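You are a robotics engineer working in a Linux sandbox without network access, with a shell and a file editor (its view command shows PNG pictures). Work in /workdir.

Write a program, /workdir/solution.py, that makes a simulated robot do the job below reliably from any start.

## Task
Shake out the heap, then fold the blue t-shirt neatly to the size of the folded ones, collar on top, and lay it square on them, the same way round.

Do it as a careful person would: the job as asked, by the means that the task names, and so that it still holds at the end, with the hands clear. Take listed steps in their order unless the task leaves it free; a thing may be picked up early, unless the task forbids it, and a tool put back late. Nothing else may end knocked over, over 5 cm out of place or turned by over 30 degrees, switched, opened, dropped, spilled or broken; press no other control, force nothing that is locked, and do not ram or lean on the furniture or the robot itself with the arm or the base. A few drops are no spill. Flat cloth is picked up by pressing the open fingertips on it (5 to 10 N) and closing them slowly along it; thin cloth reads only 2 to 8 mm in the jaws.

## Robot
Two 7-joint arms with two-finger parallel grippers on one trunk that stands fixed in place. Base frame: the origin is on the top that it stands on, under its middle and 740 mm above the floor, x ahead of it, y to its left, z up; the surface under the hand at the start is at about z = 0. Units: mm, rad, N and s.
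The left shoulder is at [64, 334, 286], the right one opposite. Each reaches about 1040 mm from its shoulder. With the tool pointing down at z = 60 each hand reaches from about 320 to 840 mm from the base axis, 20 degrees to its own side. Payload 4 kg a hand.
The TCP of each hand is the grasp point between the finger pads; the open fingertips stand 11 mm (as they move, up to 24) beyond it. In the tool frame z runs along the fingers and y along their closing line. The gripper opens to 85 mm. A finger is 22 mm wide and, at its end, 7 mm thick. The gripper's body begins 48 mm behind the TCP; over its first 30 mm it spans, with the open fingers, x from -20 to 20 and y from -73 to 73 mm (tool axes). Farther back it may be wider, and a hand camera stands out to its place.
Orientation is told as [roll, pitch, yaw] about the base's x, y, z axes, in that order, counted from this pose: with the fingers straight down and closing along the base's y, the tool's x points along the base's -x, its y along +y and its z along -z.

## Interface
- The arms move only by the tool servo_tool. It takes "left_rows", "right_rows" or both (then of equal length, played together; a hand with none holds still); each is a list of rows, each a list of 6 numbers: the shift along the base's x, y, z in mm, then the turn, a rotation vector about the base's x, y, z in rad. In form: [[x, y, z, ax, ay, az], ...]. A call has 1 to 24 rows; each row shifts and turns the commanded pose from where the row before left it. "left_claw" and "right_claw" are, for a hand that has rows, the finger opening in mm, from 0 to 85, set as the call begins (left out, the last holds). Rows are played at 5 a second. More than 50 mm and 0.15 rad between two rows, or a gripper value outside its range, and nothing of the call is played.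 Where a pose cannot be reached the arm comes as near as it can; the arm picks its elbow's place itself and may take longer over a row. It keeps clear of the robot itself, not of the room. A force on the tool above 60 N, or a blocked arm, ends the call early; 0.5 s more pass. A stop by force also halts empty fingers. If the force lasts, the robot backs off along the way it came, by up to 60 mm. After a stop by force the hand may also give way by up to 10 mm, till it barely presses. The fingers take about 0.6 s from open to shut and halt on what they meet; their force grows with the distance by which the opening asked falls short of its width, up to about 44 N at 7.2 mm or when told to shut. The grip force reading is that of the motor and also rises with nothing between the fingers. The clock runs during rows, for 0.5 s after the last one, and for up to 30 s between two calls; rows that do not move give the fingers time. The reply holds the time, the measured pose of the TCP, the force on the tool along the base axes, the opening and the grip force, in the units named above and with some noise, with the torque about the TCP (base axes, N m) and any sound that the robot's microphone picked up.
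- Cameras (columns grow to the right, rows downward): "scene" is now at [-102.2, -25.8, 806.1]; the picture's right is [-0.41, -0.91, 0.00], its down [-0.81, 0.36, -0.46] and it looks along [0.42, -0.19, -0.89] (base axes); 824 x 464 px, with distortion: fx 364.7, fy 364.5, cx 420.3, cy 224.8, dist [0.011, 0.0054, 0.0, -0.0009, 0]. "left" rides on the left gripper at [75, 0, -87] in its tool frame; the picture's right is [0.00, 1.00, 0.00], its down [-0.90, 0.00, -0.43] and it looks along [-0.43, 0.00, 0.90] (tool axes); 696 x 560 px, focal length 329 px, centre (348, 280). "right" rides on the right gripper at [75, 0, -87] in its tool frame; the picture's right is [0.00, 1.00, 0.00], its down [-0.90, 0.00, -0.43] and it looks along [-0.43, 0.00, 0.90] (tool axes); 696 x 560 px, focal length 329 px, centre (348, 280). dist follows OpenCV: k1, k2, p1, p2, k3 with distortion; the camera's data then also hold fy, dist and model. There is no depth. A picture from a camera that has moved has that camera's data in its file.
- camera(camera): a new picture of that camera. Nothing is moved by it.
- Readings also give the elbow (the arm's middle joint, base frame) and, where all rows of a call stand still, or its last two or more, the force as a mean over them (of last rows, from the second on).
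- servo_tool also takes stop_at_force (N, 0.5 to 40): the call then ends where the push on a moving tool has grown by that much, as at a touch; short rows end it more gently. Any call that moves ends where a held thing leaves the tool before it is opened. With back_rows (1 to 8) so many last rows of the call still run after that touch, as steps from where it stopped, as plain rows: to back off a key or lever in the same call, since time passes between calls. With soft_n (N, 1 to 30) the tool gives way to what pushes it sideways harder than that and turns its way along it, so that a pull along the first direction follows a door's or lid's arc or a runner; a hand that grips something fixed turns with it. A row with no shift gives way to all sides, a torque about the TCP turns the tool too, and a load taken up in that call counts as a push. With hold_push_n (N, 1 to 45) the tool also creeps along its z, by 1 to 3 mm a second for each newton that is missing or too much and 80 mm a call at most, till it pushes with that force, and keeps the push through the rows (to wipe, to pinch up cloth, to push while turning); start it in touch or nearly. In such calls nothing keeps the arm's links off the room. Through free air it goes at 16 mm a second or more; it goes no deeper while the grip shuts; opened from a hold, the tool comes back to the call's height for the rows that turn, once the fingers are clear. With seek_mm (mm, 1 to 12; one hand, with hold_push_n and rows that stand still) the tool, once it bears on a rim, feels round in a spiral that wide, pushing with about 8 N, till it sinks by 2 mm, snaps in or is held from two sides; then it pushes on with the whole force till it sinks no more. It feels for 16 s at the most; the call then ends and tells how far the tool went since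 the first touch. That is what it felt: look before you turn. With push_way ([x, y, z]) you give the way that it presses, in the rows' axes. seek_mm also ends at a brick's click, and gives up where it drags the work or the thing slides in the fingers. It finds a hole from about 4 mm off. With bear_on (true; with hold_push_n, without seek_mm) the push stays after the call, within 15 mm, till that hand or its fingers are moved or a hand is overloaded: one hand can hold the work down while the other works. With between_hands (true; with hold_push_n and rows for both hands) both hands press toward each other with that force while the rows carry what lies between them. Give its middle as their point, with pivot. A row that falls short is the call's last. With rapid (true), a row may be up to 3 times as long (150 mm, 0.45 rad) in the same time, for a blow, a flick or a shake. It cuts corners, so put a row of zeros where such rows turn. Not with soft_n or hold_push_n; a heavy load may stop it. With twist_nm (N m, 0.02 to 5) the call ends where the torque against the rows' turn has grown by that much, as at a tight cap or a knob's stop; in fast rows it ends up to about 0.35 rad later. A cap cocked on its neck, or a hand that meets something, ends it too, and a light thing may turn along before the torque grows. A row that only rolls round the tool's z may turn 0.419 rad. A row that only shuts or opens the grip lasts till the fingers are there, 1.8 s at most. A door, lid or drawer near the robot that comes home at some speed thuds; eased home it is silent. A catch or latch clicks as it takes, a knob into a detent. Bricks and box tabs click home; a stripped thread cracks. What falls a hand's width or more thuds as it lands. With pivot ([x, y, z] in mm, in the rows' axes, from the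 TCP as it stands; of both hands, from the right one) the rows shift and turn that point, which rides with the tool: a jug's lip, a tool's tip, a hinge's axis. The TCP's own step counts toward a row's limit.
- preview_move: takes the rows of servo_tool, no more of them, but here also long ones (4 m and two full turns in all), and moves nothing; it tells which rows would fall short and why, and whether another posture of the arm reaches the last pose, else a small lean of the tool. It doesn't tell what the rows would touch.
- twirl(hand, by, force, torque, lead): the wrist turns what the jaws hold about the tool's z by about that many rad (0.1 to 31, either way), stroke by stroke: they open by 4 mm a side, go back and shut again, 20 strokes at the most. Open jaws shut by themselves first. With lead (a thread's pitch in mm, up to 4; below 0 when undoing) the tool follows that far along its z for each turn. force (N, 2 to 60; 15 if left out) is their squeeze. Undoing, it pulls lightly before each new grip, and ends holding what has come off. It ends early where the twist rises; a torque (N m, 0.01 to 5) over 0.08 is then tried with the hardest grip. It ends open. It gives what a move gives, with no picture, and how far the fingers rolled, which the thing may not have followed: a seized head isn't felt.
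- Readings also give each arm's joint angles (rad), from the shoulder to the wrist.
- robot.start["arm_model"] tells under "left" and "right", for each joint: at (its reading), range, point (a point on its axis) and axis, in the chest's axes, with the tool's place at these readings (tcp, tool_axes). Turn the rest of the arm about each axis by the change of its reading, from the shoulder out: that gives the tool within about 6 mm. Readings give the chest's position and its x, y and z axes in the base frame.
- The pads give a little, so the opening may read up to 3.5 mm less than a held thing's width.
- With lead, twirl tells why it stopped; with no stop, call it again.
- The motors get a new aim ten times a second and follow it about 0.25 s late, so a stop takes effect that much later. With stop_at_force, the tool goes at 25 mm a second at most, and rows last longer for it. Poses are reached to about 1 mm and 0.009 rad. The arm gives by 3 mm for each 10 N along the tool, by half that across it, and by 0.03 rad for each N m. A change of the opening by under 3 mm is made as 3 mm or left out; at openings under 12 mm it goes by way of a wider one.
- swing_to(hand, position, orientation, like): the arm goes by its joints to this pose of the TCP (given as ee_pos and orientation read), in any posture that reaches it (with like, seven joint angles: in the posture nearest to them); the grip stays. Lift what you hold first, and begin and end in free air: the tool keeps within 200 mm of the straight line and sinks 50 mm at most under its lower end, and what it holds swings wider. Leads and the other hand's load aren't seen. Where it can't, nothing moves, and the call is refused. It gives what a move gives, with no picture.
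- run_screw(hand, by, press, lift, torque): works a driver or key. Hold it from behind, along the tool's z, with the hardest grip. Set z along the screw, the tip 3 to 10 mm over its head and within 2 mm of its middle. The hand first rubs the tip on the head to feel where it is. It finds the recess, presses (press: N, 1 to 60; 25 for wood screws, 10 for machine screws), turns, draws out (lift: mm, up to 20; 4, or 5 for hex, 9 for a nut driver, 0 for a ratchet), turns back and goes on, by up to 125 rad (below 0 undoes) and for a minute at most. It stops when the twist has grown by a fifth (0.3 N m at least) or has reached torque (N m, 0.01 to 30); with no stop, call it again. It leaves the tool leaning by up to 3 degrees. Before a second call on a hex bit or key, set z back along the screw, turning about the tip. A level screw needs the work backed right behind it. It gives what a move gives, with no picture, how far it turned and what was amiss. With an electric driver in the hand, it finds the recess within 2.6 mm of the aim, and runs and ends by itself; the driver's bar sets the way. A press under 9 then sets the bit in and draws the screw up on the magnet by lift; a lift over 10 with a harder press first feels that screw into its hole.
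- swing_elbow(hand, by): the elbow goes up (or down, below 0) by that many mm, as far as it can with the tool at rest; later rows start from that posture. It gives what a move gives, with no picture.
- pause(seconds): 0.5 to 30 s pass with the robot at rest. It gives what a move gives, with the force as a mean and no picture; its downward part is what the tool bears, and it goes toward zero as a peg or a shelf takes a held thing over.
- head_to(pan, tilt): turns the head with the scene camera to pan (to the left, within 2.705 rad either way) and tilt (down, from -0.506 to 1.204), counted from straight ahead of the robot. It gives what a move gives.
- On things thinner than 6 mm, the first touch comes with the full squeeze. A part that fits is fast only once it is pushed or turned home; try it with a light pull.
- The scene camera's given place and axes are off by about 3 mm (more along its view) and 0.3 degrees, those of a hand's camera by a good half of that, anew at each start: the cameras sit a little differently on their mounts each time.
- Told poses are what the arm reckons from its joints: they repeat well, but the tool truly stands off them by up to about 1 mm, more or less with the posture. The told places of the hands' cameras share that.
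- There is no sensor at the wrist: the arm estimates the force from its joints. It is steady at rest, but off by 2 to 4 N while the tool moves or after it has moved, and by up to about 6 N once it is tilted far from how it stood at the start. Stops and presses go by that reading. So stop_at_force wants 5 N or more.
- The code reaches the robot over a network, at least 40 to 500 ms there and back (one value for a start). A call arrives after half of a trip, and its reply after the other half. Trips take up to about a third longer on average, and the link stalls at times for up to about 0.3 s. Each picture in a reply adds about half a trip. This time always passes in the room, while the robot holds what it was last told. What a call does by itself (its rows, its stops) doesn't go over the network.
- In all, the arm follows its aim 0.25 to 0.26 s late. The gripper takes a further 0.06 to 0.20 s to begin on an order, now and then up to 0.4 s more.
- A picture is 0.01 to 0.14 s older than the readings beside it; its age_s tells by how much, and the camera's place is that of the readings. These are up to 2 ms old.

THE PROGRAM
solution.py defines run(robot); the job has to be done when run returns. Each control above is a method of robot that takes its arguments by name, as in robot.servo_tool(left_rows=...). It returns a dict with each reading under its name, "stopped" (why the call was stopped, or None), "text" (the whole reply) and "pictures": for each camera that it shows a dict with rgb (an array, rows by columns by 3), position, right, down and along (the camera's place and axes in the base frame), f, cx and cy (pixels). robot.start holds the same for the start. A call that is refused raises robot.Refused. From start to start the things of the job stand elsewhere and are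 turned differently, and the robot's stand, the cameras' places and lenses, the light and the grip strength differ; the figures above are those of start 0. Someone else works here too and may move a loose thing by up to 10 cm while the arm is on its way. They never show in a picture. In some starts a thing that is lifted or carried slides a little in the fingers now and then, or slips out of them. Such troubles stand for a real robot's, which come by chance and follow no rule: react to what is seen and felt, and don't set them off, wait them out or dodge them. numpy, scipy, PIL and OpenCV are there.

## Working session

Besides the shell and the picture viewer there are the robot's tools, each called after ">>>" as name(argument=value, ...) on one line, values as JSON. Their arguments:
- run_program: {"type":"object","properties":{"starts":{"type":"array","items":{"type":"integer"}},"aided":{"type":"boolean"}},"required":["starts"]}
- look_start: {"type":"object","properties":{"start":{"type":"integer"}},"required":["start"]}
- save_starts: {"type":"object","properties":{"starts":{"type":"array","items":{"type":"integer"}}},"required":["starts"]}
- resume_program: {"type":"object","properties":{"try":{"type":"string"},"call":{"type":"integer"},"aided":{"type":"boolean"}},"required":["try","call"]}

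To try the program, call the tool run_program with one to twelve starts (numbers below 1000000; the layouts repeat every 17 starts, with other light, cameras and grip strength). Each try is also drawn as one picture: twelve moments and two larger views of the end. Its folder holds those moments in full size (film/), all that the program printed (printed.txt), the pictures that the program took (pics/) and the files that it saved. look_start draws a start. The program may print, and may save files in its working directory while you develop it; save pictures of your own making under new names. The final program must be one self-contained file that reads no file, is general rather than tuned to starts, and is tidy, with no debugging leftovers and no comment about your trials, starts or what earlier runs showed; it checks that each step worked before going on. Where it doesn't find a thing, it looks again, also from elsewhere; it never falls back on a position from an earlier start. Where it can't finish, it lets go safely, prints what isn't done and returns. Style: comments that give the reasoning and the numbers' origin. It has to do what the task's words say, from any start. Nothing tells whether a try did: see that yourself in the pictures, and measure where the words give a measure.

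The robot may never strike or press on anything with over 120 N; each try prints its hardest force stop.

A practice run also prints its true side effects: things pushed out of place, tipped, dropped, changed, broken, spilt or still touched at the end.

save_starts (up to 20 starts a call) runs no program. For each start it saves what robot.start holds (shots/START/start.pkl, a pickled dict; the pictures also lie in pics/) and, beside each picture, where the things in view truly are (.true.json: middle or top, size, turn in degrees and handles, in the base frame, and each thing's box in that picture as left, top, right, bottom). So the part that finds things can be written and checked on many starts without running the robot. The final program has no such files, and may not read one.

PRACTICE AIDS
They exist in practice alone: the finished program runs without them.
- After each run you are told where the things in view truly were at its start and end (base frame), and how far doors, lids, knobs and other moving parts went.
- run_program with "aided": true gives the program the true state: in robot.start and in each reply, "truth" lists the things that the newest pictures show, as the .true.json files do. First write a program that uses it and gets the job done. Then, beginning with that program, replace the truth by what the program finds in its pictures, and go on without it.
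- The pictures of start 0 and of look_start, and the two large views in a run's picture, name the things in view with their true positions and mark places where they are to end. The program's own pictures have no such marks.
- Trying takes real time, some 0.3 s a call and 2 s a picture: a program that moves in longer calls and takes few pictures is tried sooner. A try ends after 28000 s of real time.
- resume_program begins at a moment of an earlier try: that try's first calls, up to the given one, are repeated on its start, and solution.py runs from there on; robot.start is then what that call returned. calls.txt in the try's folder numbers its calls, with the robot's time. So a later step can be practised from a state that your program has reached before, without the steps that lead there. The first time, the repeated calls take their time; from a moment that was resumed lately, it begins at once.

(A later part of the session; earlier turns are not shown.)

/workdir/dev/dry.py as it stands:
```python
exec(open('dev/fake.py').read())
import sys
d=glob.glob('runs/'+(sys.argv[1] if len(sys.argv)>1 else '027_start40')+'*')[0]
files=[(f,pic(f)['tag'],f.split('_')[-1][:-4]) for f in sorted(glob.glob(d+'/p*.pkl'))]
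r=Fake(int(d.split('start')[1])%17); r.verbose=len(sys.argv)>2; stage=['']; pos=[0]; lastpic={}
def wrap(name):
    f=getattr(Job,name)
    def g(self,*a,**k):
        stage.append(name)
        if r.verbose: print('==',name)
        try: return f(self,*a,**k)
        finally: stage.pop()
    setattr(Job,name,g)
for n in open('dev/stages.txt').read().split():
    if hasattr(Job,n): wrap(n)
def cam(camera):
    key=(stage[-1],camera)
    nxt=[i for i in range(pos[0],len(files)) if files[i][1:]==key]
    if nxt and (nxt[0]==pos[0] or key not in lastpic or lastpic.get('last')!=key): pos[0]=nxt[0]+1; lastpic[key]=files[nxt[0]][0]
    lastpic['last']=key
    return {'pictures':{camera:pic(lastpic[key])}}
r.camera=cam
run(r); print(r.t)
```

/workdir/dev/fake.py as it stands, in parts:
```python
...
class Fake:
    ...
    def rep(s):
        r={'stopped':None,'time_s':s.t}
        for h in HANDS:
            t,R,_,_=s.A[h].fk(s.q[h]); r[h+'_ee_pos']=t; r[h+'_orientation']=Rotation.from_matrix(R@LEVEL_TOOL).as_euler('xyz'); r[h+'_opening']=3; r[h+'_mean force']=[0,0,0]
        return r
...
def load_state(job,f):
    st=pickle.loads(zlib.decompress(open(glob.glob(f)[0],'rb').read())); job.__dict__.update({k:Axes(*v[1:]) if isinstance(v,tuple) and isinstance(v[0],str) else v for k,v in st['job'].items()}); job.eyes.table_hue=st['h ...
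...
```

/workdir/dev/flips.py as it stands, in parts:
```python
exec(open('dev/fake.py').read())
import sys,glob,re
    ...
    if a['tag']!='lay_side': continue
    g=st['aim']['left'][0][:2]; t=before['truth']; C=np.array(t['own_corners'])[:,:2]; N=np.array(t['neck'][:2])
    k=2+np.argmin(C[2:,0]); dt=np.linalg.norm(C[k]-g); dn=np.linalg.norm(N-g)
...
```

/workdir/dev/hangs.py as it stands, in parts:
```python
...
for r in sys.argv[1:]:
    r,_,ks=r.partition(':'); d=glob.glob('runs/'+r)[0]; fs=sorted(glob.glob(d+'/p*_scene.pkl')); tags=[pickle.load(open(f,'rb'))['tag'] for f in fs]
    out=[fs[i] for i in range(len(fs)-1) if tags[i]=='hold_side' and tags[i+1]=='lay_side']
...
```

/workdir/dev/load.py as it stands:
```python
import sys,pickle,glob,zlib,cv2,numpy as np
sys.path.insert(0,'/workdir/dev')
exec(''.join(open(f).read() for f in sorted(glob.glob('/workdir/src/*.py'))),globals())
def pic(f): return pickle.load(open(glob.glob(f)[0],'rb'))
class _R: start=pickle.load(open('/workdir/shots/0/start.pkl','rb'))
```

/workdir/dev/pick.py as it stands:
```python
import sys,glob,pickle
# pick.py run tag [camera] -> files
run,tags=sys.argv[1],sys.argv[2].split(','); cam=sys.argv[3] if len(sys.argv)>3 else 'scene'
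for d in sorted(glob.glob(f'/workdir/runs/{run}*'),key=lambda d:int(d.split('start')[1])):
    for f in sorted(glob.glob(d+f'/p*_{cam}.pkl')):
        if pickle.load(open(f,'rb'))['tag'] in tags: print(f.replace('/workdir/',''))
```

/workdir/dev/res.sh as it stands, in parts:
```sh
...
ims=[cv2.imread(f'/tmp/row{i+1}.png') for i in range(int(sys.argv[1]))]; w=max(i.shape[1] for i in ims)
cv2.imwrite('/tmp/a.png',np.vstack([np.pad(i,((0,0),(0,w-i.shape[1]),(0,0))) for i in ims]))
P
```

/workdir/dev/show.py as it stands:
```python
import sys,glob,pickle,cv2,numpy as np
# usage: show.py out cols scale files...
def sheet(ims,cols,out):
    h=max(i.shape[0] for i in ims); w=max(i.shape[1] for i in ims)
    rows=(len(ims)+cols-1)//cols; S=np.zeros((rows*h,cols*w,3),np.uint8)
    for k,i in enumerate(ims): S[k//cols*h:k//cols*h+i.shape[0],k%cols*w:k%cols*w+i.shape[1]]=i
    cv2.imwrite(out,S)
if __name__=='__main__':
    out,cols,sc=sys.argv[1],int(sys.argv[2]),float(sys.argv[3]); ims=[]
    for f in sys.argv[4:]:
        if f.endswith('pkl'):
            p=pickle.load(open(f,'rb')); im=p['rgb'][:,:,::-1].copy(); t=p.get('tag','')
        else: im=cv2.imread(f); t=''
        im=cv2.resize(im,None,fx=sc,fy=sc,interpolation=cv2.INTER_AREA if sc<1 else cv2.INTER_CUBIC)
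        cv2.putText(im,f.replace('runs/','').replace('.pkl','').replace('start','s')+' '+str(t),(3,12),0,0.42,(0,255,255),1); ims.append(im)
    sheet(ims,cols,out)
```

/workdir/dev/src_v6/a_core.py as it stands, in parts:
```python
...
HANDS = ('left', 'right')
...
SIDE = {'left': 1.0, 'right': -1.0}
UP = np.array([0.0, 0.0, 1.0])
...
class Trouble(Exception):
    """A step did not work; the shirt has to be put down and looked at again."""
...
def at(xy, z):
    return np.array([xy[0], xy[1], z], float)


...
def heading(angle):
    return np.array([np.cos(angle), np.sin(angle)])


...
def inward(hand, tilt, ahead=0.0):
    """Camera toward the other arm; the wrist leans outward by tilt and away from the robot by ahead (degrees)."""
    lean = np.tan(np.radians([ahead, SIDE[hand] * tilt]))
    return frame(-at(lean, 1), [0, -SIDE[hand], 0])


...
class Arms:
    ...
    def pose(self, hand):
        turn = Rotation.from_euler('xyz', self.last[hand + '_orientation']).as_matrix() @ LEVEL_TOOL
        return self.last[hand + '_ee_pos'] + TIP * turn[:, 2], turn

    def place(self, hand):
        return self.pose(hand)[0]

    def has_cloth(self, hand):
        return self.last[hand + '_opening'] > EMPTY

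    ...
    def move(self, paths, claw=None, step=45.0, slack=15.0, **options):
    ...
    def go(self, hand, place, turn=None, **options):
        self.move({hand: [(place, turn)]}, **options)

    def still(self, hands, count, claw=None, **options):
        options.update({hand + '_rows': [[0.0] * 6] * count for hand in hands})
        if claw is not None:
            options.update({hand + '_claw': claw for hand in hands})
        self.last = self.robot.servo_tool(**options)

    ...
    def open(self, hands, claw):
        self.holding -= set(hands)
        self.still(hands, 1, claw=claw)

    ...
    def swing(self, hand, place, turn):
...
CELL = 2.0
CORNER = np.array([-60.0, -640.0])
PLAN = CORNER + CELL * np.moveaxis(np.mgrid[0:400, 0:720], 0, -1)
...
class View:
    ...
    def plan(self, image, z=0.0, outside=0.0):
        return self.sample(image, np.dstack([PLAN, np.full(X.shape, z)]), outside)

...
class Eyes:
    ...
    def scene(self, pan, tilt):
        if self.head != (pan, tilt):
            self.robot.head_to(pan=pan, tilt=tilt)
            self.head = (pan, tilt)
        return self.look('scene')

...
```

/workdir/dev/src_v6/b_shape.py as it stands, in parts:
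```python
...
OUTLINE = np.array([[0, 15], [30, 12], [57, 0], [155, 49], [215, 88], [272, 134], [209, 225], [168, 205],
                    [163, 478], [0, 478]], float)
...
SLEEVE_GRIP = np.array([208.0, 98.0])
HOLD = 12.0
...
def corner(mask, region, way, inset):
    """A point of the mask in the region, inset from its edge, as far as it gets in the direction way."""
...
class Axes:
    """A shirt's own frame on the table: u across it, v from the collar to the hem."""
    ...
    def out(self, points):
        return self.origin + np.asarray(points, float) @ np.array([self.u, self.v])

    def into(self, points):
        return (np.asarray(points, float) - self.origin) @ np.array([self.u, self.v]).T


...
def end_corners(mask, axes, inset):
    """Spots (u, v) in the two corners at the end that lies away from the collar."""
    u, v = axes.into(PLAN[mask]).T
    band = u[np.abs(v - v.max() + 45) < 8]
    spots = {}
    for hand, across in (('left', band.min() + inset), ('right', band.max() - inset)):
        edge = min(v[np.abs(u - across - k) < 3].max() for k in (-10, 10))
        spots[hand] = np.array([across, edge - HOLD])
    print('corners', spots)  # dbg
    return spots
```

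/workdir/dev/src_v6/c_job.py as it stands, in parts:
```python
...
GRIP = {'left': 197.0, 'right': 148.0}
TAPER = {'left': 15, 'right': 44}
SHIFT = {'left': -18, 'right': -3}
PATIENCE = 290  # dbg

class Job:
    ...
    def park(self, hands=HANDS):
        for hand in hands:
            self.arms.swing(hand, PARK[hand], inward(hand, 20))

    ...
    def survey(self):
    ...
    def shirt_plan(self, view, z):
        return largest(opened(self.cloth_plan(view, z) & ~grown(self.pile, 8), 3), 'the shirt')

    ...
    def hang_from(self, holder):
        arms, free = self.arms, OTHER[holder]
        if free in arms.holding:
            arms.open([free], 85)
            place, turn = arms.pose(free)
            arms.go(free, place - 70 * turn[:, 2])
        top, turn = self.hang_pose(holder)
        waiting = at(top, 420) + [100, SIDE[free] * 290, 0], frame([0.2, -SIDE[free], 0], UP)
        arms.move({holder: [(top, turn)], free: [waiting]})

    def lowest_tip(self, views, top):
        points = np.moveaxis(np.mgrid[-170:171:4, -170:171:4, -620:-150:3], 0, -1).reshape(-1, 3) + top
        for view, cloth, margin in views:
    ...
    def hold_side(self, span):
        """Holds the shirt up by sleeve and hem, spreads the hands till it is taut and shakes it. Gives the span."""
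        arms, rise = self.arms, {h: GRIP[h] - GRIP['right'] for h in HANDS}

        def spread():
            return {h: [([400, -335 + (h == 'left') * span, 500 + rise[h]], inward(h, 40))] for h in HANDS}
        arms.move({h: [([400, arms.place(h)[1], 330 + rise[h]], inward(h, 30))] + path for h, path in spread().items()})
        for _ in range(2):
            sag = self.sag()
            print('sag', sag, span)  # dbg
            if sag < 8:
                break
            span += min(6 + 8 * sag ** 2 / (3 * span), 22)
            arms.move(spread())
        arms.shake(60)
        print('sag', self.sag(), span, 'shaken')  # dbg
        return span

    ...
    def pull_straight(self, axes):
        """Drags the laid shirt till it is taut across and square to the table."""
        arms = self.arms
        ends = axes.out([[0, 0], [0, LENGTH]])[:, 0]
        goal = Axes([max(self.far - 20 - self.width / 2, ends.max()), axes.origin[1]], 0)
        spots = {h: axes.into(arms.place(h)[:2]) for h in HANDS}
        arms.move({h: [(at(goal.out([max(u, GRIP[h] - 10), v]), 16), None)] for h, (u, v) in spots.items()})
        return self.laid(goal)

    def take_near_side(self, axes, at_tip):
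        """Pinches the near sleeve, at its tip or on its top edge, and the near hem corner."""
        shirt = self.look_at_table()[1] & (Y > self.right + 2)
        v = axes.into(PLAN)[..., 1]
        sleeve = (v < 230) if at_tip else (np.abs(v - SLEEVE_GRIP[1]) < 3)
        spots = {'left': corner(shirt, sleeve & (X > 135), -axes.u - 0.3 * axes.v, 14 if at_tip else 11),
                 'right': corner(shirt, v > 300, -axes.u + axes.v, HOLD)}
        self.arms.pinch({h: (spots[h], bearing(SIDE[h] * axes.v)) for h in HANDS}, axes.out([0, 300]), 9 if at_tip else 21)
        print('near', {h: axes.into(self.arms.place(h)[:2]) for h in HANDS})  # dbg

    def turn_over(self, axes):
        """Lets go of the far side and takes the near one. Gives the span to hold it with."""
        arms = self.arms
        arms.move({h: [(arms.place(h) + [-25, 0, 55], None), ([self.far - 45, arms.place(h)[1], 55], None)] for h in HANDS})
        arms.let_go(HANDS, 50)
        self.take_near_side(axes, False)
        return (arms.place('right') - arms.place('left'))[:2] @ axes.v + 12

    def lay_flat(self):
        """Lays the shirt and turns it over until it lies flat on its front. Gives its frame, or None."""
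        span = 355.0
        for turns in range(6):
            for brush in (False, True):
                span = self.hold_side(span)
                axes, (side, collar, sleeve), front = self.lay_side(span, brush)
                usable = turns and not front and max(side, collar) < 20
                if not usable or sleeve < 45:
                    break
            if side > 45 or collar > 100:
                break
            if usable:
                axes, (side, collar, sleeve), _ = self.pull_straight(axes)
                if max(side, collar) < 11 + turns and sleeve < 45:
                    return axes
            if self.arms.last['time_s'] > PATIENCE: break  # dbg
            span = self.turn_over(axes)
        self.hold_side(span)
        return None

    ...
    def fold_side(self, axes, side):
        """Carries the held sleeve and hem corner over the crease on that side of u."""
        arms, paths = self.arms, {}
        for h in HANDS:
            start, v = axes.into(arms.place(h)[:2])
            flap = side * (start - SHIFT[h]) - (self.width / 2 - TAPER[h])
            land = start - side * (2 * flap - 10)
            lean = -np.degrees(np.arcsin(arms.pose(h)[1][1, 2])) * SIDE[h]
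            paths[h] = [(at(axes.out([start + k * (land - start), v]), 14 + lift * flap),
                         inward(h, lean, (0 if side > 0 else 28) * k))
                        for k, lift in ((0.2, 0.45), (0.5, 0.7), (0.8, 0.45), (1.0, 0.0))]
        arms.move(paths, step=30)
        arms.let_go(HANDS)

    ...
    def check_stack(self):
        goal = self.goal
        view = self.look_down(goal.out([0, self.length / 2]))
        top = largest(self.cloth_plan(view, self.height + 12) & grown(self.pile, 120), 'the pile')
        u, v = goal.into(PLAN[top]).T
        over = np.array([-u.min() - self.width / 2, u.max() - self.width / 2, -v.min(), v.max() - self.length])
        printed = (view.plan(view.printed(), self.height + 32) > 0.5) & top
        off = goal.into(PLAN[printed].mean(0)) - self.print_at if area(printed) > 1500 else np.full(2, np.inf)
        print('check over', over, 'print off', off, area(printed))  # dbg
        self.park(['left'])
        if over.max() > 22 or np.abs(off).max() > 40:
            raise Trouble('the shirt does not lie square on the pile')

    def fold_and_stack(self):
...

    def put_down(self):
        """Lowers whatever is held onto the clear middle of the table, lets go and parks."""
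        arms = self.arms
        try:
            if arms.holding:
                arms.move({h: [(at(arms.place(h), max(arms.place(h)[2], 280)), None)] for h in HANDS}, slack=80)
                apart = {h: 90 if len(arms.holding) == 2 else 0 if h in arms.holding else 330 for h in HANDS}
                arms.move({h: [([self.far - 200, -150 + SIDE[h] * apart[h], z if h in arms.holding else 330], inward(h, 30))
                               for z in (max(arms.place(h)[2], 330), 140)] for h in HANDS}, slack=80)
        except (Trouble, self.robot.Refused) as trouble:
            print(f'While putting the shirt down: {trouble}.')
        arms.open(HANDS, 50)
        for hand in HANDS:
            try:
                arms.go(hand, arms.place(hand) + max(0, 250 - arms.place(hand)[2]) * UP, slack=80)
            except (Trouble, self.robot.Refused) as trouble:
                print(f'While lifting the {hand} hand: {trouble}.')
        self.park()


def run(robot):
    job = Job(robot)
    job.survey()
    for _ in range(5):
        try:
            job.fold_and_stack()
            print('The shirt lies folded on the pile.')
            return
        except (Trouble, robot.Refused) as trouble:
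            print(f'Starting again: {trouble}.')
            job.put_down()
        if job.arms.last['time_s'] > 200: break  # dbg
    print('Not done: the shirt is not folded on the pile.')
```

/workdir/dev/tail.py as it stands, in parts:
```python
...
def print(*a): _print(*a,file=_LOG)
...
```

```bash
cd /workdir && cat > dev/flip2.py <<'E'
exec(open('dev/fake.py').read())
import sys,glob,re
from show import sheet
ims=[]
for d in sorted(sum((glob.glob('runs/'+r+'*') for r in sys.argv[1:]),[])):
  P={int(f.split('/p')[-1][:3]):f for f in glob.glob(d+'/p*_scene.pkl')}
  for sf in sorted(glob.glob(d+'/s*_take_near_side.st')):
    job=Job(Fake()); st=load_state(job,sf); n=int(sf.split('/s')[-1][:3])
    if st['args'][1]: continue
    axes=Axes(*st['args'][0][1:]); p=pic(P[min(k for k in P if k>n)]); view=View(p,st['hue']['scene'],st.get('shift',{}).get('scene',(0,0)))
    try: shirt=job.shirt_plan(view,4)&(Y>job.right+2)
    except Trouble: continue
    v=axes.into(PLAN)[...,1]
    tip=corner(shirt,v<230,-axes.u,3)
    D=np.linalg.norm(tip-axes.out(OUTLINE[2]*[-1,1])); back=np.clip(D-192,35,55)
    spot=corner(shirt,(np.abs(np.linalg.norm(PLAN-tip,axis=2)-back)<3)&(X>135),-axes.v,11)
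    t=p['truth']; C=np.array(t['own_corners'])[:,:2]; N=np.array(t['neck'][:2]); k=2+np.argmin(C[2:,0])
    print(d[5:],n,'D %.0f back %.0f | tip %.0f neck %.0f true neck-tip %.0f'%(D,back,np.linalg.norm(C[k]-spot),np.linalg.norm(N-spot),np.linalg.norm(N-C[k])),axes.into(spot))
    im=np.dstack([view.plan(p['rgb'][...,c],3) for c in(2,1,0)]); im=np.clip(im*1.4,0,255).astype(np.uint8)
    for q,col in((tip,(0,255,255)),(spot,(0,0,255)),(C[k],(255,0,255))):
        i,j=((q-CORNER)/CELL).round().astype(int); cv2.circle(im,(int(j),int(i)),2,col,-1)
    im=im[80:280,220:390][::-1,::-1].copy(); cv2.putText(im,d[5:].replace('_start',' ')+' %d'%n,(2,195),0,0.4,(0,255,255),1); ims.append(im)
sheet(ims,11,'/tmp/a.png')
E
python3 dev/flip2.py 027 028
```

```text
027_start34 66 D 239 back 47 | tip 45 neck 238 true neck-tip 283 [-204.2  122.5]
027_start34 81 D 215 back 35 | tip 24 neck 235 true neck-tip 259 [-195.7  113.7]
027_start34 96 D 236 back 44 | tip 31 neck 179 true neck-tip 205 [-195.7  130.1]
027_start34 111 D 220 back 35 | tip 30 neck 208 true neck-tip 183 [-164.9  149.1]
027_start34 126 D 203 back 35 | tip 39 neck 148 true neck-tip 175 [-166.1  125.4]
027_start34 198 D 247 back 55 | tip 54 neck 66 true neck-tip 82 [-119.8  180.4]
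027_start35 66 D 233 back 41 | tip 21 neck 240 true neck-tip 259 [-206.8  118.6]
027_start35 81 D 229 back 37 | tip 26 neck 248 true neck-tip 274 [-204.   121.3]
027_start36 66 D 223 back 35 | tip 35 neck 245 true neck-tip 278 [-206.4  113.4]
027_start36 83 D 256 back 55 | tip 46 neck 222 true neck-tip 268 [-215.3  123.9]
027_start36 98 D 236 back 44 | tip 44 neck 220 true neck-tip 264 [-202.6  123. ]
027_start36 115 D 251 back 55 | tip 57 neck 210 true neck-tip 266 [-195.6  135.7]
027_start36 130 D 250 back 55 | tip 58 neck 221 true neck-tip 279 [-203.6  127.3]
027_start36 175 D 157 back 35 | tip 104 neck 144 true neck-tip 198 [-138.4   88.1]
027_start36 206 D 247 back 55 | tip 52 neck 183 true neck-tip 139 [-140.4  171.4]
027_start38 66 D 229 back 37 | tip 31 neck 250 true neck-tip 280 [-215.   110.1]
027_start38 81 D 248 back 55 | tip 49 neck 215 true neck-tip 257 [-201.4  128.1]
027_start38 101 D 196 back 35 | tip 34 neck 215 true neck-tip 240 [-174.3  116.8]
027_start38 116 D 228 back 36 | tip 23 neck 205 true neck-tip 228 [-161.5  159. ]
027_start38 131 D 241 back 49 | tip 94 neck 191 true neck-tip 103 [-130.   175.6]
027_start39 66 D 208 back 35 | tip 34 neck 233 true neck-tip 264 [-174.9  135.7]
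027_start39 83 D 214 back 35 | tip 20 neck 238 true neck-tip 258 [-200.   105.6]
027_start39 98 D 274 back 55 | tip 52 neck 223 true neck-tip 275 [-223.8  140. ]
027_start40 66 D 213 back 35 | tip 38 neck 218 true neck-tip 255 [-189.   117.6]
027_start40 81 D 219 back 35 | tip 14 neck 240 true neck-tip 228 [-184.8  130.1]
027_start41 152 D 229 back 37 | tip 30 neck 249 true neck-tip 279 [-196.6  134. ]
027_start41 166 D 224 back 35 | tip 14 neck 247 true neck-tip 239 [-197.5  129.6]
027_start41 181 D 237 back 45 | tip 19 neck 238 true neck-tip 239 [-193.6  133.7]
027_start42 80 D 208 back 35 | tip 35 neck 234 true neck-tip 267 [-193.5  108.2]
027_start42 95 D 225 back 35 | tip 3 neck 218 true neck-tip 216 [-178.6  145.2]
027_start42 110 D 244 back 52 | tip 34 neck 157 true neck-tip 181 [-173.5  151. ]
027_start42 125 D 161 back 35 | tip 86 neck 118 true neck-tip 162 [-142.9   93.9]
027_start42 140 D 196 back 35 | tip 39 neck 169 true neck-tip 130 [-127.  142.]
027_start43 66 D 226 back 35 | tip 29 neck 254 true neck-tip 282 [-211.6  111. ]
027_start43 83 D 248 back 55 | tip 35 neck 221 true neck-tip 250 [-204.8  122.9]
027_start43 98 D 230 back 38 | tip 38 neck 236 true neck-tip 273 [-184.5  141.5]
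027_start43 115 D 218 back 35 | tip 27 neck 202 true neck-tip 229 [-191.5  120.2]
027_start43 130 D 267 back 55 | tip 45 neck 220 true neck-tip 258 [-194.3  159.7]
027_start44 147 D 237 back 45 | tip 34 neck 245 true neck-tip 278 [-214.1  109.8]
027_start45 66 D 205 back 35 | tip 31 neck 243 true neck-tip 274 [-179.4  117.6]
027_start45 89 D 240 back 48 | tip 28 neck 226 true neck-tip 218 [-198.5  129.1]
027_start45 104 D 251 back 55 | tip 58 neck 211 true neck-tip 259 [-198.5  137.7]
028_start46 111 D 212 back 35 | tip 29 neck 251 true neck-tip 278 [-211.6   85. ]
028_start47 67 D 245 back 53 | tip 48 neck 215 true neck-tip 259 [-210.4  113.7]
028_start47 86 D 232 back 40 | tip 36 neck 237 true neck-tip 270 [-195.   131.6]
028_start48 67 D 236 back 44 | tip 37 neck 241 true neck-tip 277 [-218.5  102.3]
028_start48 88 D 263 back 55 | tip 41 neck 206 true neck-tip 246 [-224.6  121.2]
028_start48 104 D 240 back 48 | tip 43 neck 239 true neck-tip 282 [-211.8  111.7]
028_start48 124 D 328 back 55 | tip 54 neck 219 true neck-tip 273 [-269.2  172.6]
028_start48 143 D 185 back 35 | tip 12 neck 197 true neck-tip 209 [-170.3   98.1]
028_start50 119 D 250 back 55 | tip 47 neck 217 true neck-tip 264 [-205.1  123.3]
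028_start50 135 D 270 back 55 | tip 54 neck 208 true neck-tip 261 [-207.6  151.3]
028_start51 67 D 227 back 35 | tip 30 neck 247 true neck-tip 276 [-222.    98.4]
028_start51 88 D 280 back 55 | tip 43 neck 224 true neck-tip 262 [-249.9  120.6]
028_start51 107 D 263 back 55 | tip 50 neck 229 true neck-tip 279 [-219.7  126.5]
028_start53 67 D 236 back 44 | tip 34 neck 247 true neck-tip 280 [-218.5  101.9]
028_start54 109 D 226 back 35 | tip 24 neck 257 true neck-tip 281 [-220.4   97.1]
028_start55 67 D 229 back 37 | tip 36 neck 246 true neck-tip 277 [-220.2  103.8]
028_start58 67 D 238 back 46 | tip 48 neck 233 true neck-tip 281 [-223.4   93.7]
028_start58 86 D 246 back 54 | tip 38 neck 229 true neck-tip 263 [-213.5  113.6]
028_start59 67 D 207 back 35 | tip 36 neck 234 true neck-tip 270 [-195.7  101.7]
028_start59 85 D 236 back 44 | tip 25 neck 239 true neck-tip 263 [-215.2  113.4]
028_start61 153 D 244 back 52 | tip 39 neck 236 true neck-tip 276 [-220.2  100.5]
```

View /tmp/a.png

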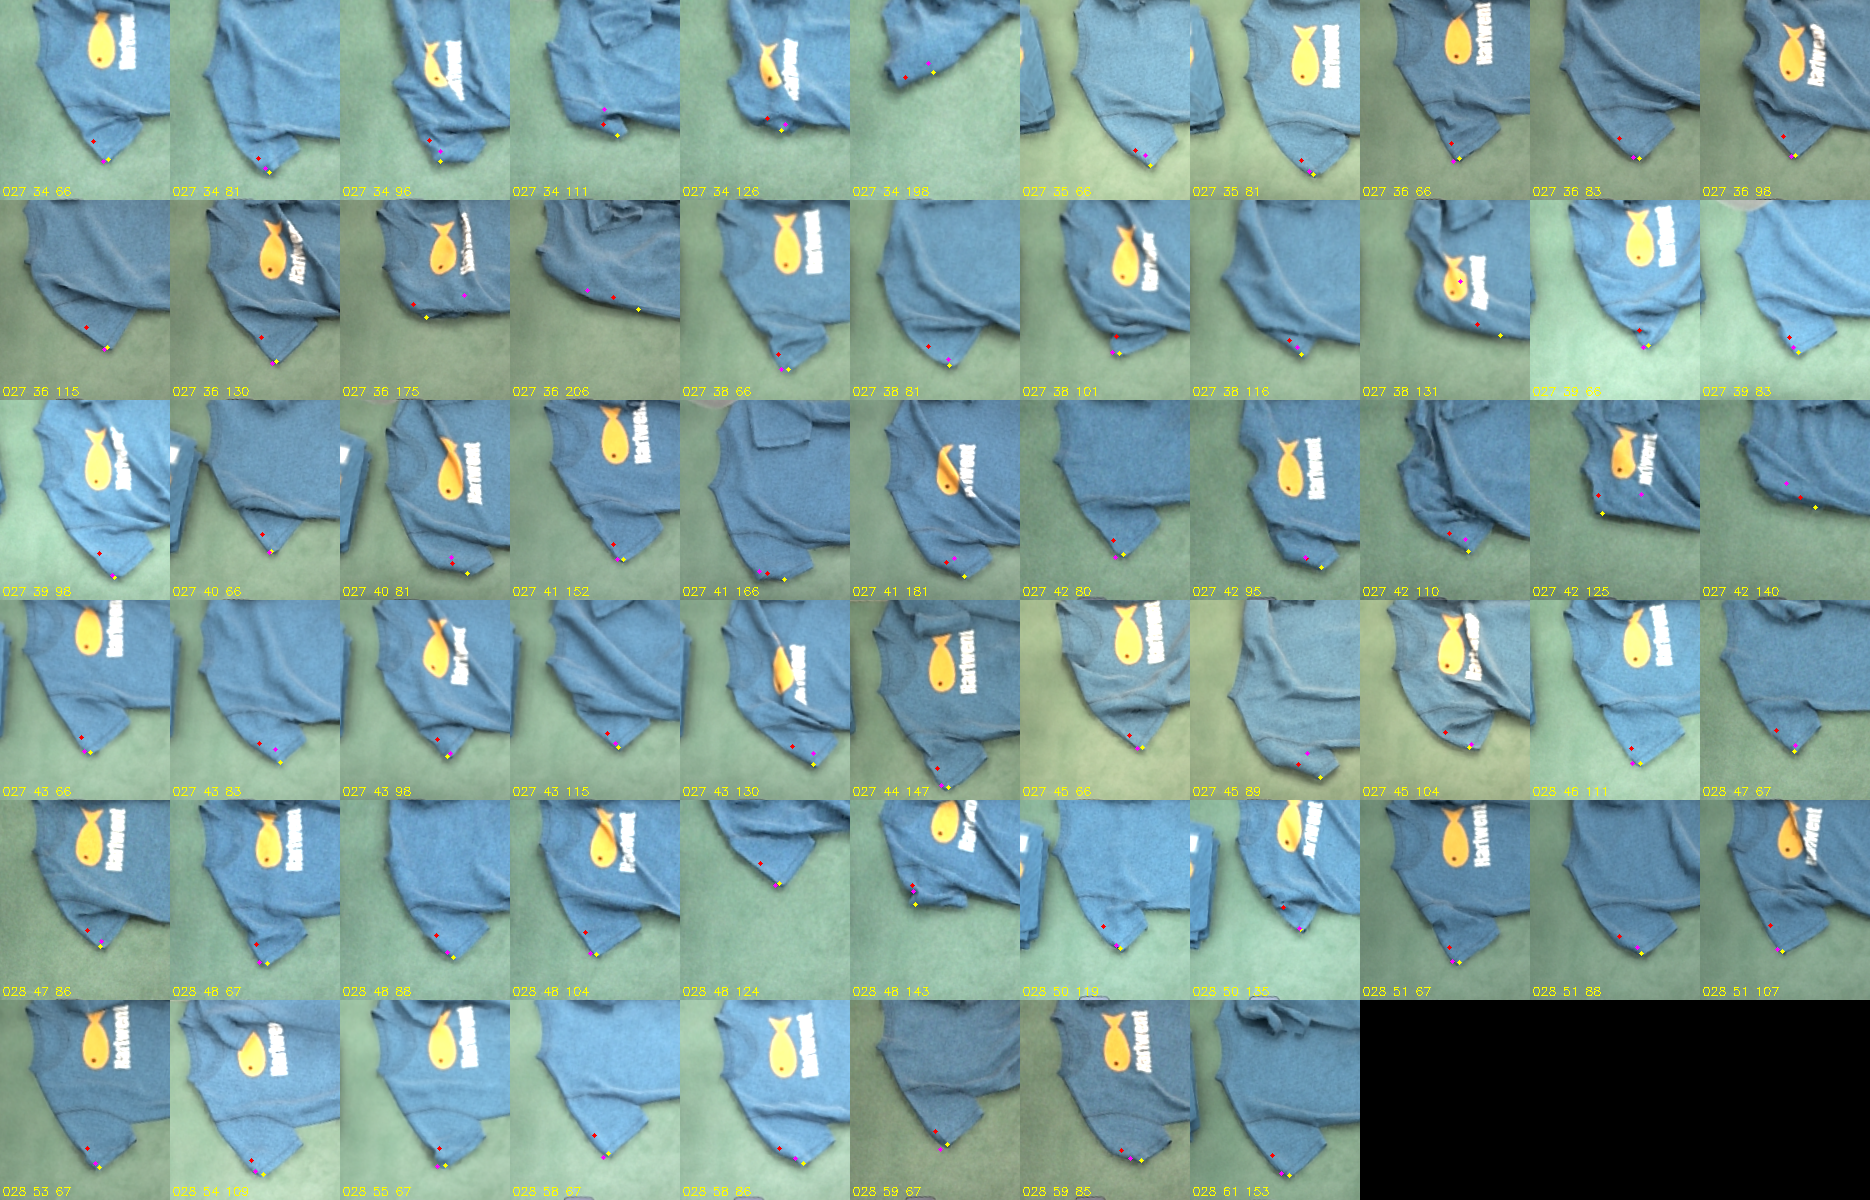

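```bash
cd /workdir && python3 - <<'P'
import re
def sub(f,a,b):
    s=open(f).read(); assert s.count(a)==1,(f,a,s.count(a)); open(f,'w').write(s.replace(a,b))
J='src/c_job.py'; A='src/a_core.py'; B='src/b_shape.py'
sub(J,"""TAPER = {'left': 15, 'right': 44}
SHIFT = {'left': -18, 'right': -3}
""","""TAPER = {'left': 21, 'right': 36}
""")
sub(J,"""            if sag < 8:
                break
            span += min(6 + 8 * sag ** 2 / (3 * span), 22)""","""            if sag < 15:
                break
            span += min(5 + 8 * sag ** 2 / (3 * span), 22)""")
sub(J,"""        spots = {h: axes.into(arms.place(h)[:2]) for h in HANDS}
        arms.move({h: [(at(goal.out([max(u, GRIP[h] - 10), v]), 16), None)] for h, (u, v) in spots.items()})
""","""        spots = {h: axes.into(arms.place(h)[:2]) for h in HANDS}
        spots = {h: goal.out([max(u, GRIP[h] - 10), v]) for h, (u, v) in spots.items()}
        over = max(0, max(x for x, _ in spots.values()) - self.far - 110)
        arms.move({h: [(at(spots[h] - [over, 0], 16), None)] for h in HANDS})
""")
sub(J,"""        sleeve = (v < 230) if at_tip else (np.abs(v - SLEEVE_GRIP[1]) < 3)
        spots = {'left': corner(shirt, sleeve & (X > 135), -axes.u - 0.3 * axes.v, 14 if at_tip else 11),
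                 'right': corner(shirt, v > 300, -axes.u + axes.v, HOLD)}
""","""        sleeve = (v < 230) & (X > 135)
        spots = {'left': corner(shirt, sleeve, -axes.u - 0.3 * axes.v, 14),
                 'right': corner(shirt, v > 300, -axes.u + axes.v, HOLD)}
        if not at_tip:
            from_tip = np.linalg.norm(PLAN - corner(shirt, v < 230, -axes.u, 3), axis=2)
            spots['left'] = corner(shirt, sleeve & (np.abs(from_tip - 44) < 3), -axes.v, 11)
""")
sub(J,"""    def turn_over(self, axes):
        \"\"\"Lets go of the far side and takes the near one. Gives the span to hold it with.\"\"\"
""","""    def turn_over(self, axes):
        \"\"\"Lets go of the far side and takes the near one.\"\"\"
""")
sub(J,"[self.far - 45, arms.place(h)[1], 55]","[self.far - 65, arms.place(h)[1], 55]")
sub(J,"""        return (arms.place('right') - arms.place('left'))[:2] @ axes.v + 12
""","")
sub(J,"        span = 355.0\n","        span = 350.0\n")
sub(J,"usable = turns and not front and max(side, collar) < 20","usable = turns and not front and max(side, collar) < 20 and abs(np.degrees(axes.angle)) < 8")
sub(J,"""            span = self.turn_over(axes)
""","""            self.turn_over(axes)
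            span = 372.0
""")
sub(J,"""            start, v = axes.into(arms.place(h)[:2])
            flap = side * (start - SHIFT[h]) - (self.width / 2 - TAPER[h])
            land = start - side * (2 * flap - 10)
            lean = -np.degrees(np.arcsin(arms.pose(h)[1][1, 2])) * SIDE[h]
            paths[h] = [(at(axes.out([start + k * (land - start), v]), 14 + lift * flap),
""","""            start = flat = axes.into(arms.place(h)[:2])
            if h == 'left':
                root = OUTLINE[2] * [side, 1]
                flat = root + np.linalg.norm(start - root) * heading(np.radians(35)) * [side, 1] + [0, 18]
            flap = side * (flat[0] + 11) - (self.width / 2 - TAPER[h])
            land = flat - [side * (2 * flap - 10), 0]
            lean = -np.degrees(np.arcsin(arms.pose(h)[1][1, 2])) * SIDE[h]
            print('fold', side, h, start, land)  # dbg
            paths[h] = [(at(axes.out(start + k * (land - start)), 14 + lift * flap),
""")
sub(B,"""    spots = {}
    for hand, across in (('left', band.min() + inset), ('right', band.max() - inset)):
""","""    inset = min(inset, (np.ptp(band) - 115) / 2)
    if inset < 0:
        raise Trouble('the end is too narrow for both hands')
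    spots = {}
    for hand, across in (('left', band.min() + inset), ('right', band.max() - inset)):
""")
sub(B,"edge = min(v[np.abs(u - across - k) < 3].max() for k in (-10, 10))","edge = min(v[np.abs(u - across - k) < 3].max() for k in (-inset / 2 * SIDE[hand], 10 * SIDE[hand]))")
sub(J,"np.abs(off).max() > 40","np.abs(off).max() > 65")
s=open(J).read()
a=s.index("    def put_down(self):")
s=s[:a]+'''    def put_down(self):
        """Lowers whatever is held onto the clear middle of the table, lets go and parks."""
        arms = self.arms
        for _ in range(3):
            try:
                arms.still(HANDS, 2)
                arms.holding = {h for h in arms.holding if arms.has_cloth(h)}
                if arms.holding:
                    arms.move({h: [(at(arms.place(h), max(arms.place(h)[2], 280)), None)] for h in HANDS}, slack=80)
                    apart = {h: 110 if len(arms.holding) == 2 else 0 if h in arms.holding else 330 for h in HANDS}
                    arms.move({h: [([self.far - 190, -150 + SIDE[h] * apart[h], z if h in arms.holding else 330], inward(h, 30))
                                   for z in (max(arms.place(h)[2], 330), 80)] for h in HANDS}, slack=400)
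                break
            except (Trouble, self.robot.Refused) as trouble:
                print(f'While putting the shirt down: {trouble}.')
        arms.open(HANDS, 50)
        for hand in HANDS:
            try:
                arms.go(hand, arms.place(hand) + max(0, 250 - arms.place(hand)[2]) * UP, slack=80)
            except (Trouble, self.robot.Refused) as trouble:
                print(f'While lifting the {hand} hand: {trouble}.')
        self.park()


def run(robot):
    job = Job(robot)
    job.survey()
    for _ in range(5):
        try:
            job.fold_and_stack()
            print('The shirt lies folded on the pile.')
            return
        except (Trouble, robot.Refused) as trouble:
            print(f'Starting again: {trouble}.')
            job.put_down()
        if job.arms.last['time_s'] > 200: break  # dbg
    print('Not done: the shirt is not folded on the pile.')
'''
open(J,'w').write(s)
P
python3 - <<'P'
import re,glob,numpy as np
# distribution of joint 1 and 3 at the waiting pose, per hand
for h in 'lr':
    rows=[]
    for f in sorted(glob.glob('/workdir/runs/02[78]*/log.txt')):
        L=open(f).read().split('\n')
        for i,l in enumerate(L):
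            if l.startswith('== take_lowest') and (("'right'" in l)==(h=='l')):
                for k in range(i,0,-1):
                    if L[k].startswith('      %s ['%h):
                        rows.append(eval(L[k][L[k].rindex('['):])); break
    rows=np.array(rows); print(h,len(rows)); print(np.sort(rows[:,0])); print(np.sort(rows[:,2]))
P
```

```text
l 35
[-1.  -1.  -0.9 -0.9 -0.9 -0.9 -0.9 -0.9 -0.9 -0.9 -0.9 -0.9 -0.9 -0.9
 -0.9 -0.9 -0.9 -0.8 -0.8 -0.8 -0.8 -0.8 -0.8 -0.8 -0.8 -0.8 -0.7 -0.5
 -0.5 -0.4 -0.4 -0.3  1.8  1.8  1.8]
[-0.6 -0.6 -0.6 -0.5 -0.5 -0.5 -0.5 -0.5 -0.5 -0.4 -0.4 -0.4 -0.4 -0.4
 -0.4 -0.4 -0.4 -0.4 -0.4 -0.4 -0.4 -0.4 -0.4 -0.3 -0.3 -0.3 -0.3  0.2
  0.2  0.3  0.3  0.4  1.4  1.5  1.5]
r 47
[-1.4 -1.3 -1.3 -1.3 -1.2 -1.2 -1.2 -1.2 -1.2 -1.2 -1.2 -1.1 -1.1 -1.1
 -1.1 -1.1 -1.  -1.  -1.  -1.  -0.9 -0.9 -0.8 -0.8 -0.8 -0.8 -0.8 -0.8
 -0.8 -0.8 -0.8 -0.8 -0.8 -0.8 -0.8 -0.8 -0.8 -0.8 -0.8 -0.8 -0.8 -0.8
 -0.8 -0.8 -0.8 -0.8 -0.8]
[-1.  -0.9 -0.9 -0.8 -0.8 -0.8 -0.8 -0.7 -0.7 -0.6 -0.5 -0.5 -0.5 -0.5
 -0.5 -0.4 -0.4 -0.4 -0.3 -0.3 -0.3 -0.1 -0.1 -0.1 -0.1 -0.1 -0.1 -0.1
 -0.1 -0.1 -0.1 -0.1 -0.1 -0.1 -0.1 -0.1 -0.1 -0.1 -0.1 -0.1 -0.1 -0.1
 -0.1 -0.1 -0.1 -0.  -0. ]
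```

```bash
cd /workdir && python3 - <<'P'
def sub(f,a,b):
    s=open(f).read(); assert s.count(a)==1,(f,a,s.count(a)); open(f,'w').write(s.replace(a,b))
J='src/c_job.py'
sub(J,"""        arms.move({holder: [(top, turn)], free: [waiting]})
""","""        arms.move({holder: [(top, turn)], free: [waiting]})
        if arms.last[free + '_joint angles'][0] > 0.5:
            arms.swing(free, *waiting)
""")
sub('dev/fake.py',"r[h+'_opening']=3;","r[h+'_opening']=3; r[h+'_joint angles']=s.q[h];")
sub(J,"PATIENCE = 290","PATIENCE = 300")
sub(J,"""        if over.max() > 22""","""        self.eyes.scene(0.45, 1.1)  # dbg
        if over.max() > 22""")
sub(J,"""        if job.arms.last['time_s'] > 200: break  # dbg""","""        if job.arms.last['time_s'] > 200: break  # dbg""")
P
sed -i 's/^def cam(camera):/def cam(camera):\n    if stage[-1]=="check_stack" and camera=="scene": return {"pictures":{camera:pic(lastpic[("fold_half","scene")])}}/' dev/dry.py
python3 dev/dry.py 028_start53 2>&1 | tail -40; python3 dev/build.py
```

```text
laid [409.9  67. ] -1.9 print 0.0 near/collar/sleeve [3. 7. 1.] grips [array([203.3,  65.3]), array([167. , 452.9])]
laid [422.3  68.2] -0.1 print 0.0 near/collar/sleeve [3. 7. 0.] grips [array([202.1,  66.2]), array([166.4, 453.9])]
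fold 1 left [202.1  66.2] [-27.9 109.5]
fold 1 right [166.4 453.9] [-36.6 453.9]
   r 9 [ 271. -405.   29.] fingers [  0.  45. -89.] q [-0.7  0.7  0.1  2.3 -0.7  0.6  3. ] sw 1 gap 238 LIMIT [7] e 0.00
   r 3 [ 271. -405.   29.] fingers [  0.  45. -89.] q [-0.7  0.7  0.1  2.3 -0.7  0.6  3. ] sw 1 gap 240 LIMIT [7] e 0.00
   r 3 [ 271. -405.   29.] fingers [  0.  45. -89.] q [-0.7  0.7  0.1  2.3 -0.7  0.6  3. ] sw 1 gap 240 LIMIT [7] e 0.00
near {'left': array([-238.9,  137.9]), 'right': array([-150.1,  462.9])}
fold -1 left [-238.9  137.9] [ 40.2 148.9]
fold -1 right [-150.1  462.9] [-23.6 462.9]
outline v 2.0 488.0 
   near [-100. -106. -110. -112. -112. -112. -110. -106. -102. -100. -100.  -96.  -92.  -86.  -78.  -74.  -74.  -74.  -72.  -72.  -70.  -66.  -64.] 
   far  [84. 84. 78. 78. 78. 76. 74. 74. 74. 76. 74. 72. 70. 68. 70. 70. 70. 68. 66. 64. 64. 64. 64.]
corners {'left': array([-58. , 467.7]), 'right': array([ 57. , 472.6])}
   l 22 [ 364. -396.   32.] fingers [  1. -31. -95.] q [ 1.   1.3 -0.3  0.6  0.2  1.   0.3] sw 19 gap 100 LIMIT [] e 0.00
   r 22 [ 479. -410.   32.] fingers [ -1.  26. -97.] q [-0.6  0.8 -0.4  1.8  0.   0.7  1.9] sw -16 gap 100 LIMIT [] e 0.00
outline v -1.0 231.0 
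   near [-69. -75. -82. -85. -86. -89. -90. -87. -86. -87.] 
   far  [100. 105. 102. 101.  98.  95.  93.  90.  87.  86.]
pile [383.4 296.8] -6.170173645019526 213.91204833984375 241.39683532714844 33.0 0.9991248690278083 [ -8.4 155.2] 8748.0
corners {'left': array([-57.8, 211.1]), 'right': array([ 59. , 217.5])}
   l 17 [ 342. -148.   34.] fingers [ 45.   2. -89.] q [ 1.3  0.9  0.   1.7  0.7  0.7 -1.9] sw -1 gap 83 LIMIT [] e 0.00
   r 17 [ 481. -148.   34.] fingers [-45.  -2. -89.] q [ 0.   1.1 -0.7  1.3  0.4  1.4  2.5] sw -34 gap 83 LIMIT [] e 0.00
   l 3 [ 342. -148.   34.] fingers [ 45.   2. -89.] q [ 1.3  0.9  0.   1.7  0.7  0.7 -1.9] sw -1 gap 84 LIMIT [] e 0.00
   r 3 [ 481. -148.   34.] fingers [-45.  -2. -89.] q [ 0.   1.1 -0.7  1.3  0.4  1.4  2.5] sw -34 gap 84 LIMIT [] e 0.00
   l 3 [ 342. -148.   34.] fingers [ 45.   2. -89.] q [ 1.3  0.9  0.   1.7  0.7  0.7 -1.9] sw -1 gap 84 LIMIT [] e 0.00
   r 3 [ 481. -148.   34.] fingers [-45.  -2. -89.] q [ 0.   1.1 -0.7  1.3  0.4  1.4  2.5] sw -34 gap 84 LIMIT [] e 0.00
   l 24 [342. 371. 311.] fingers [-33. -42. -85.] q [ 0.2  0.4  0.9  1.7 -0.4  1.8  2.3] sw -22 gap 74 LIMIT [] e 0.00
   r 24 [328. 233. 311.] fingers [-28.  49. -83.] q [ 0.6  0.6 -0.5  1.2 -0.3  1.1  0.6] sw -19 gap 74 LIMIT [] e 0.00
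   l 2 [263. 380. 293.] fingers [-47. -41. -78.] q [ 0.2  0.4  1.   1.8 -0.3  1.8  2.3] sw -21 gap 84 LIMIT [] e 0.00
   r 2 [249. 241. 293.] fingers [-42.  50. -76.] q [ 0.6  0.6 -0.6  1.3 -0.4  1.   0.5] sw -21 gap 84 LIMIT [] e 0.00
   l 14 [507. 353.  67.] fingers [-47. -41. -78.] q [ 0.1  1.1  0.7  1.2 -0.7  1.7  2.2] sw -35 gap 84 LIMIT [] e 0.00
   r 14 [493. 215.  66.] fingers [-42.  50. -76.] q [ 0.5  1.3 -0.5  0.7 -0.3  1.2  0.9] sw -26 gap 84 LIMIT [] e 0.00
   l 1 [507. 353.  67.] fingers [-47. -41. -78.] q [ 0.1  1.1  0.7  1.2 -0.7  1.7  2.2] sw -35 gap 84 LIMIT [] e 0.00
   r 1 [493. 215.  66.] fingers [-42.  50. -76.] q [ 0.5  1.3 -0.5  0.7 -0.3  1.2  0.9] sw -26 gap 84 LIMIT [] e 0.00
   l 4 [507. 353. 197.] fingers [-47. -41. -78.] q [ 0.1  0.9  0.8  1.1 -0.7  2.   2.1] sw -34 gap 84 LIMIT [] e 0.00
   r 4 [493. 215. 196.] fingers [-42.  50. -76.] q [ 0.5  1.1 -0.5  0.6 -0.3  1.4  0.7] sw -26 gap 84 LIMIT [] e 0.00
check over [10.7  7.4  6.7  2.9] print off [-21.5 -33.4] 4500.0
The shirt lies folded on the pile.
200.4
built
```

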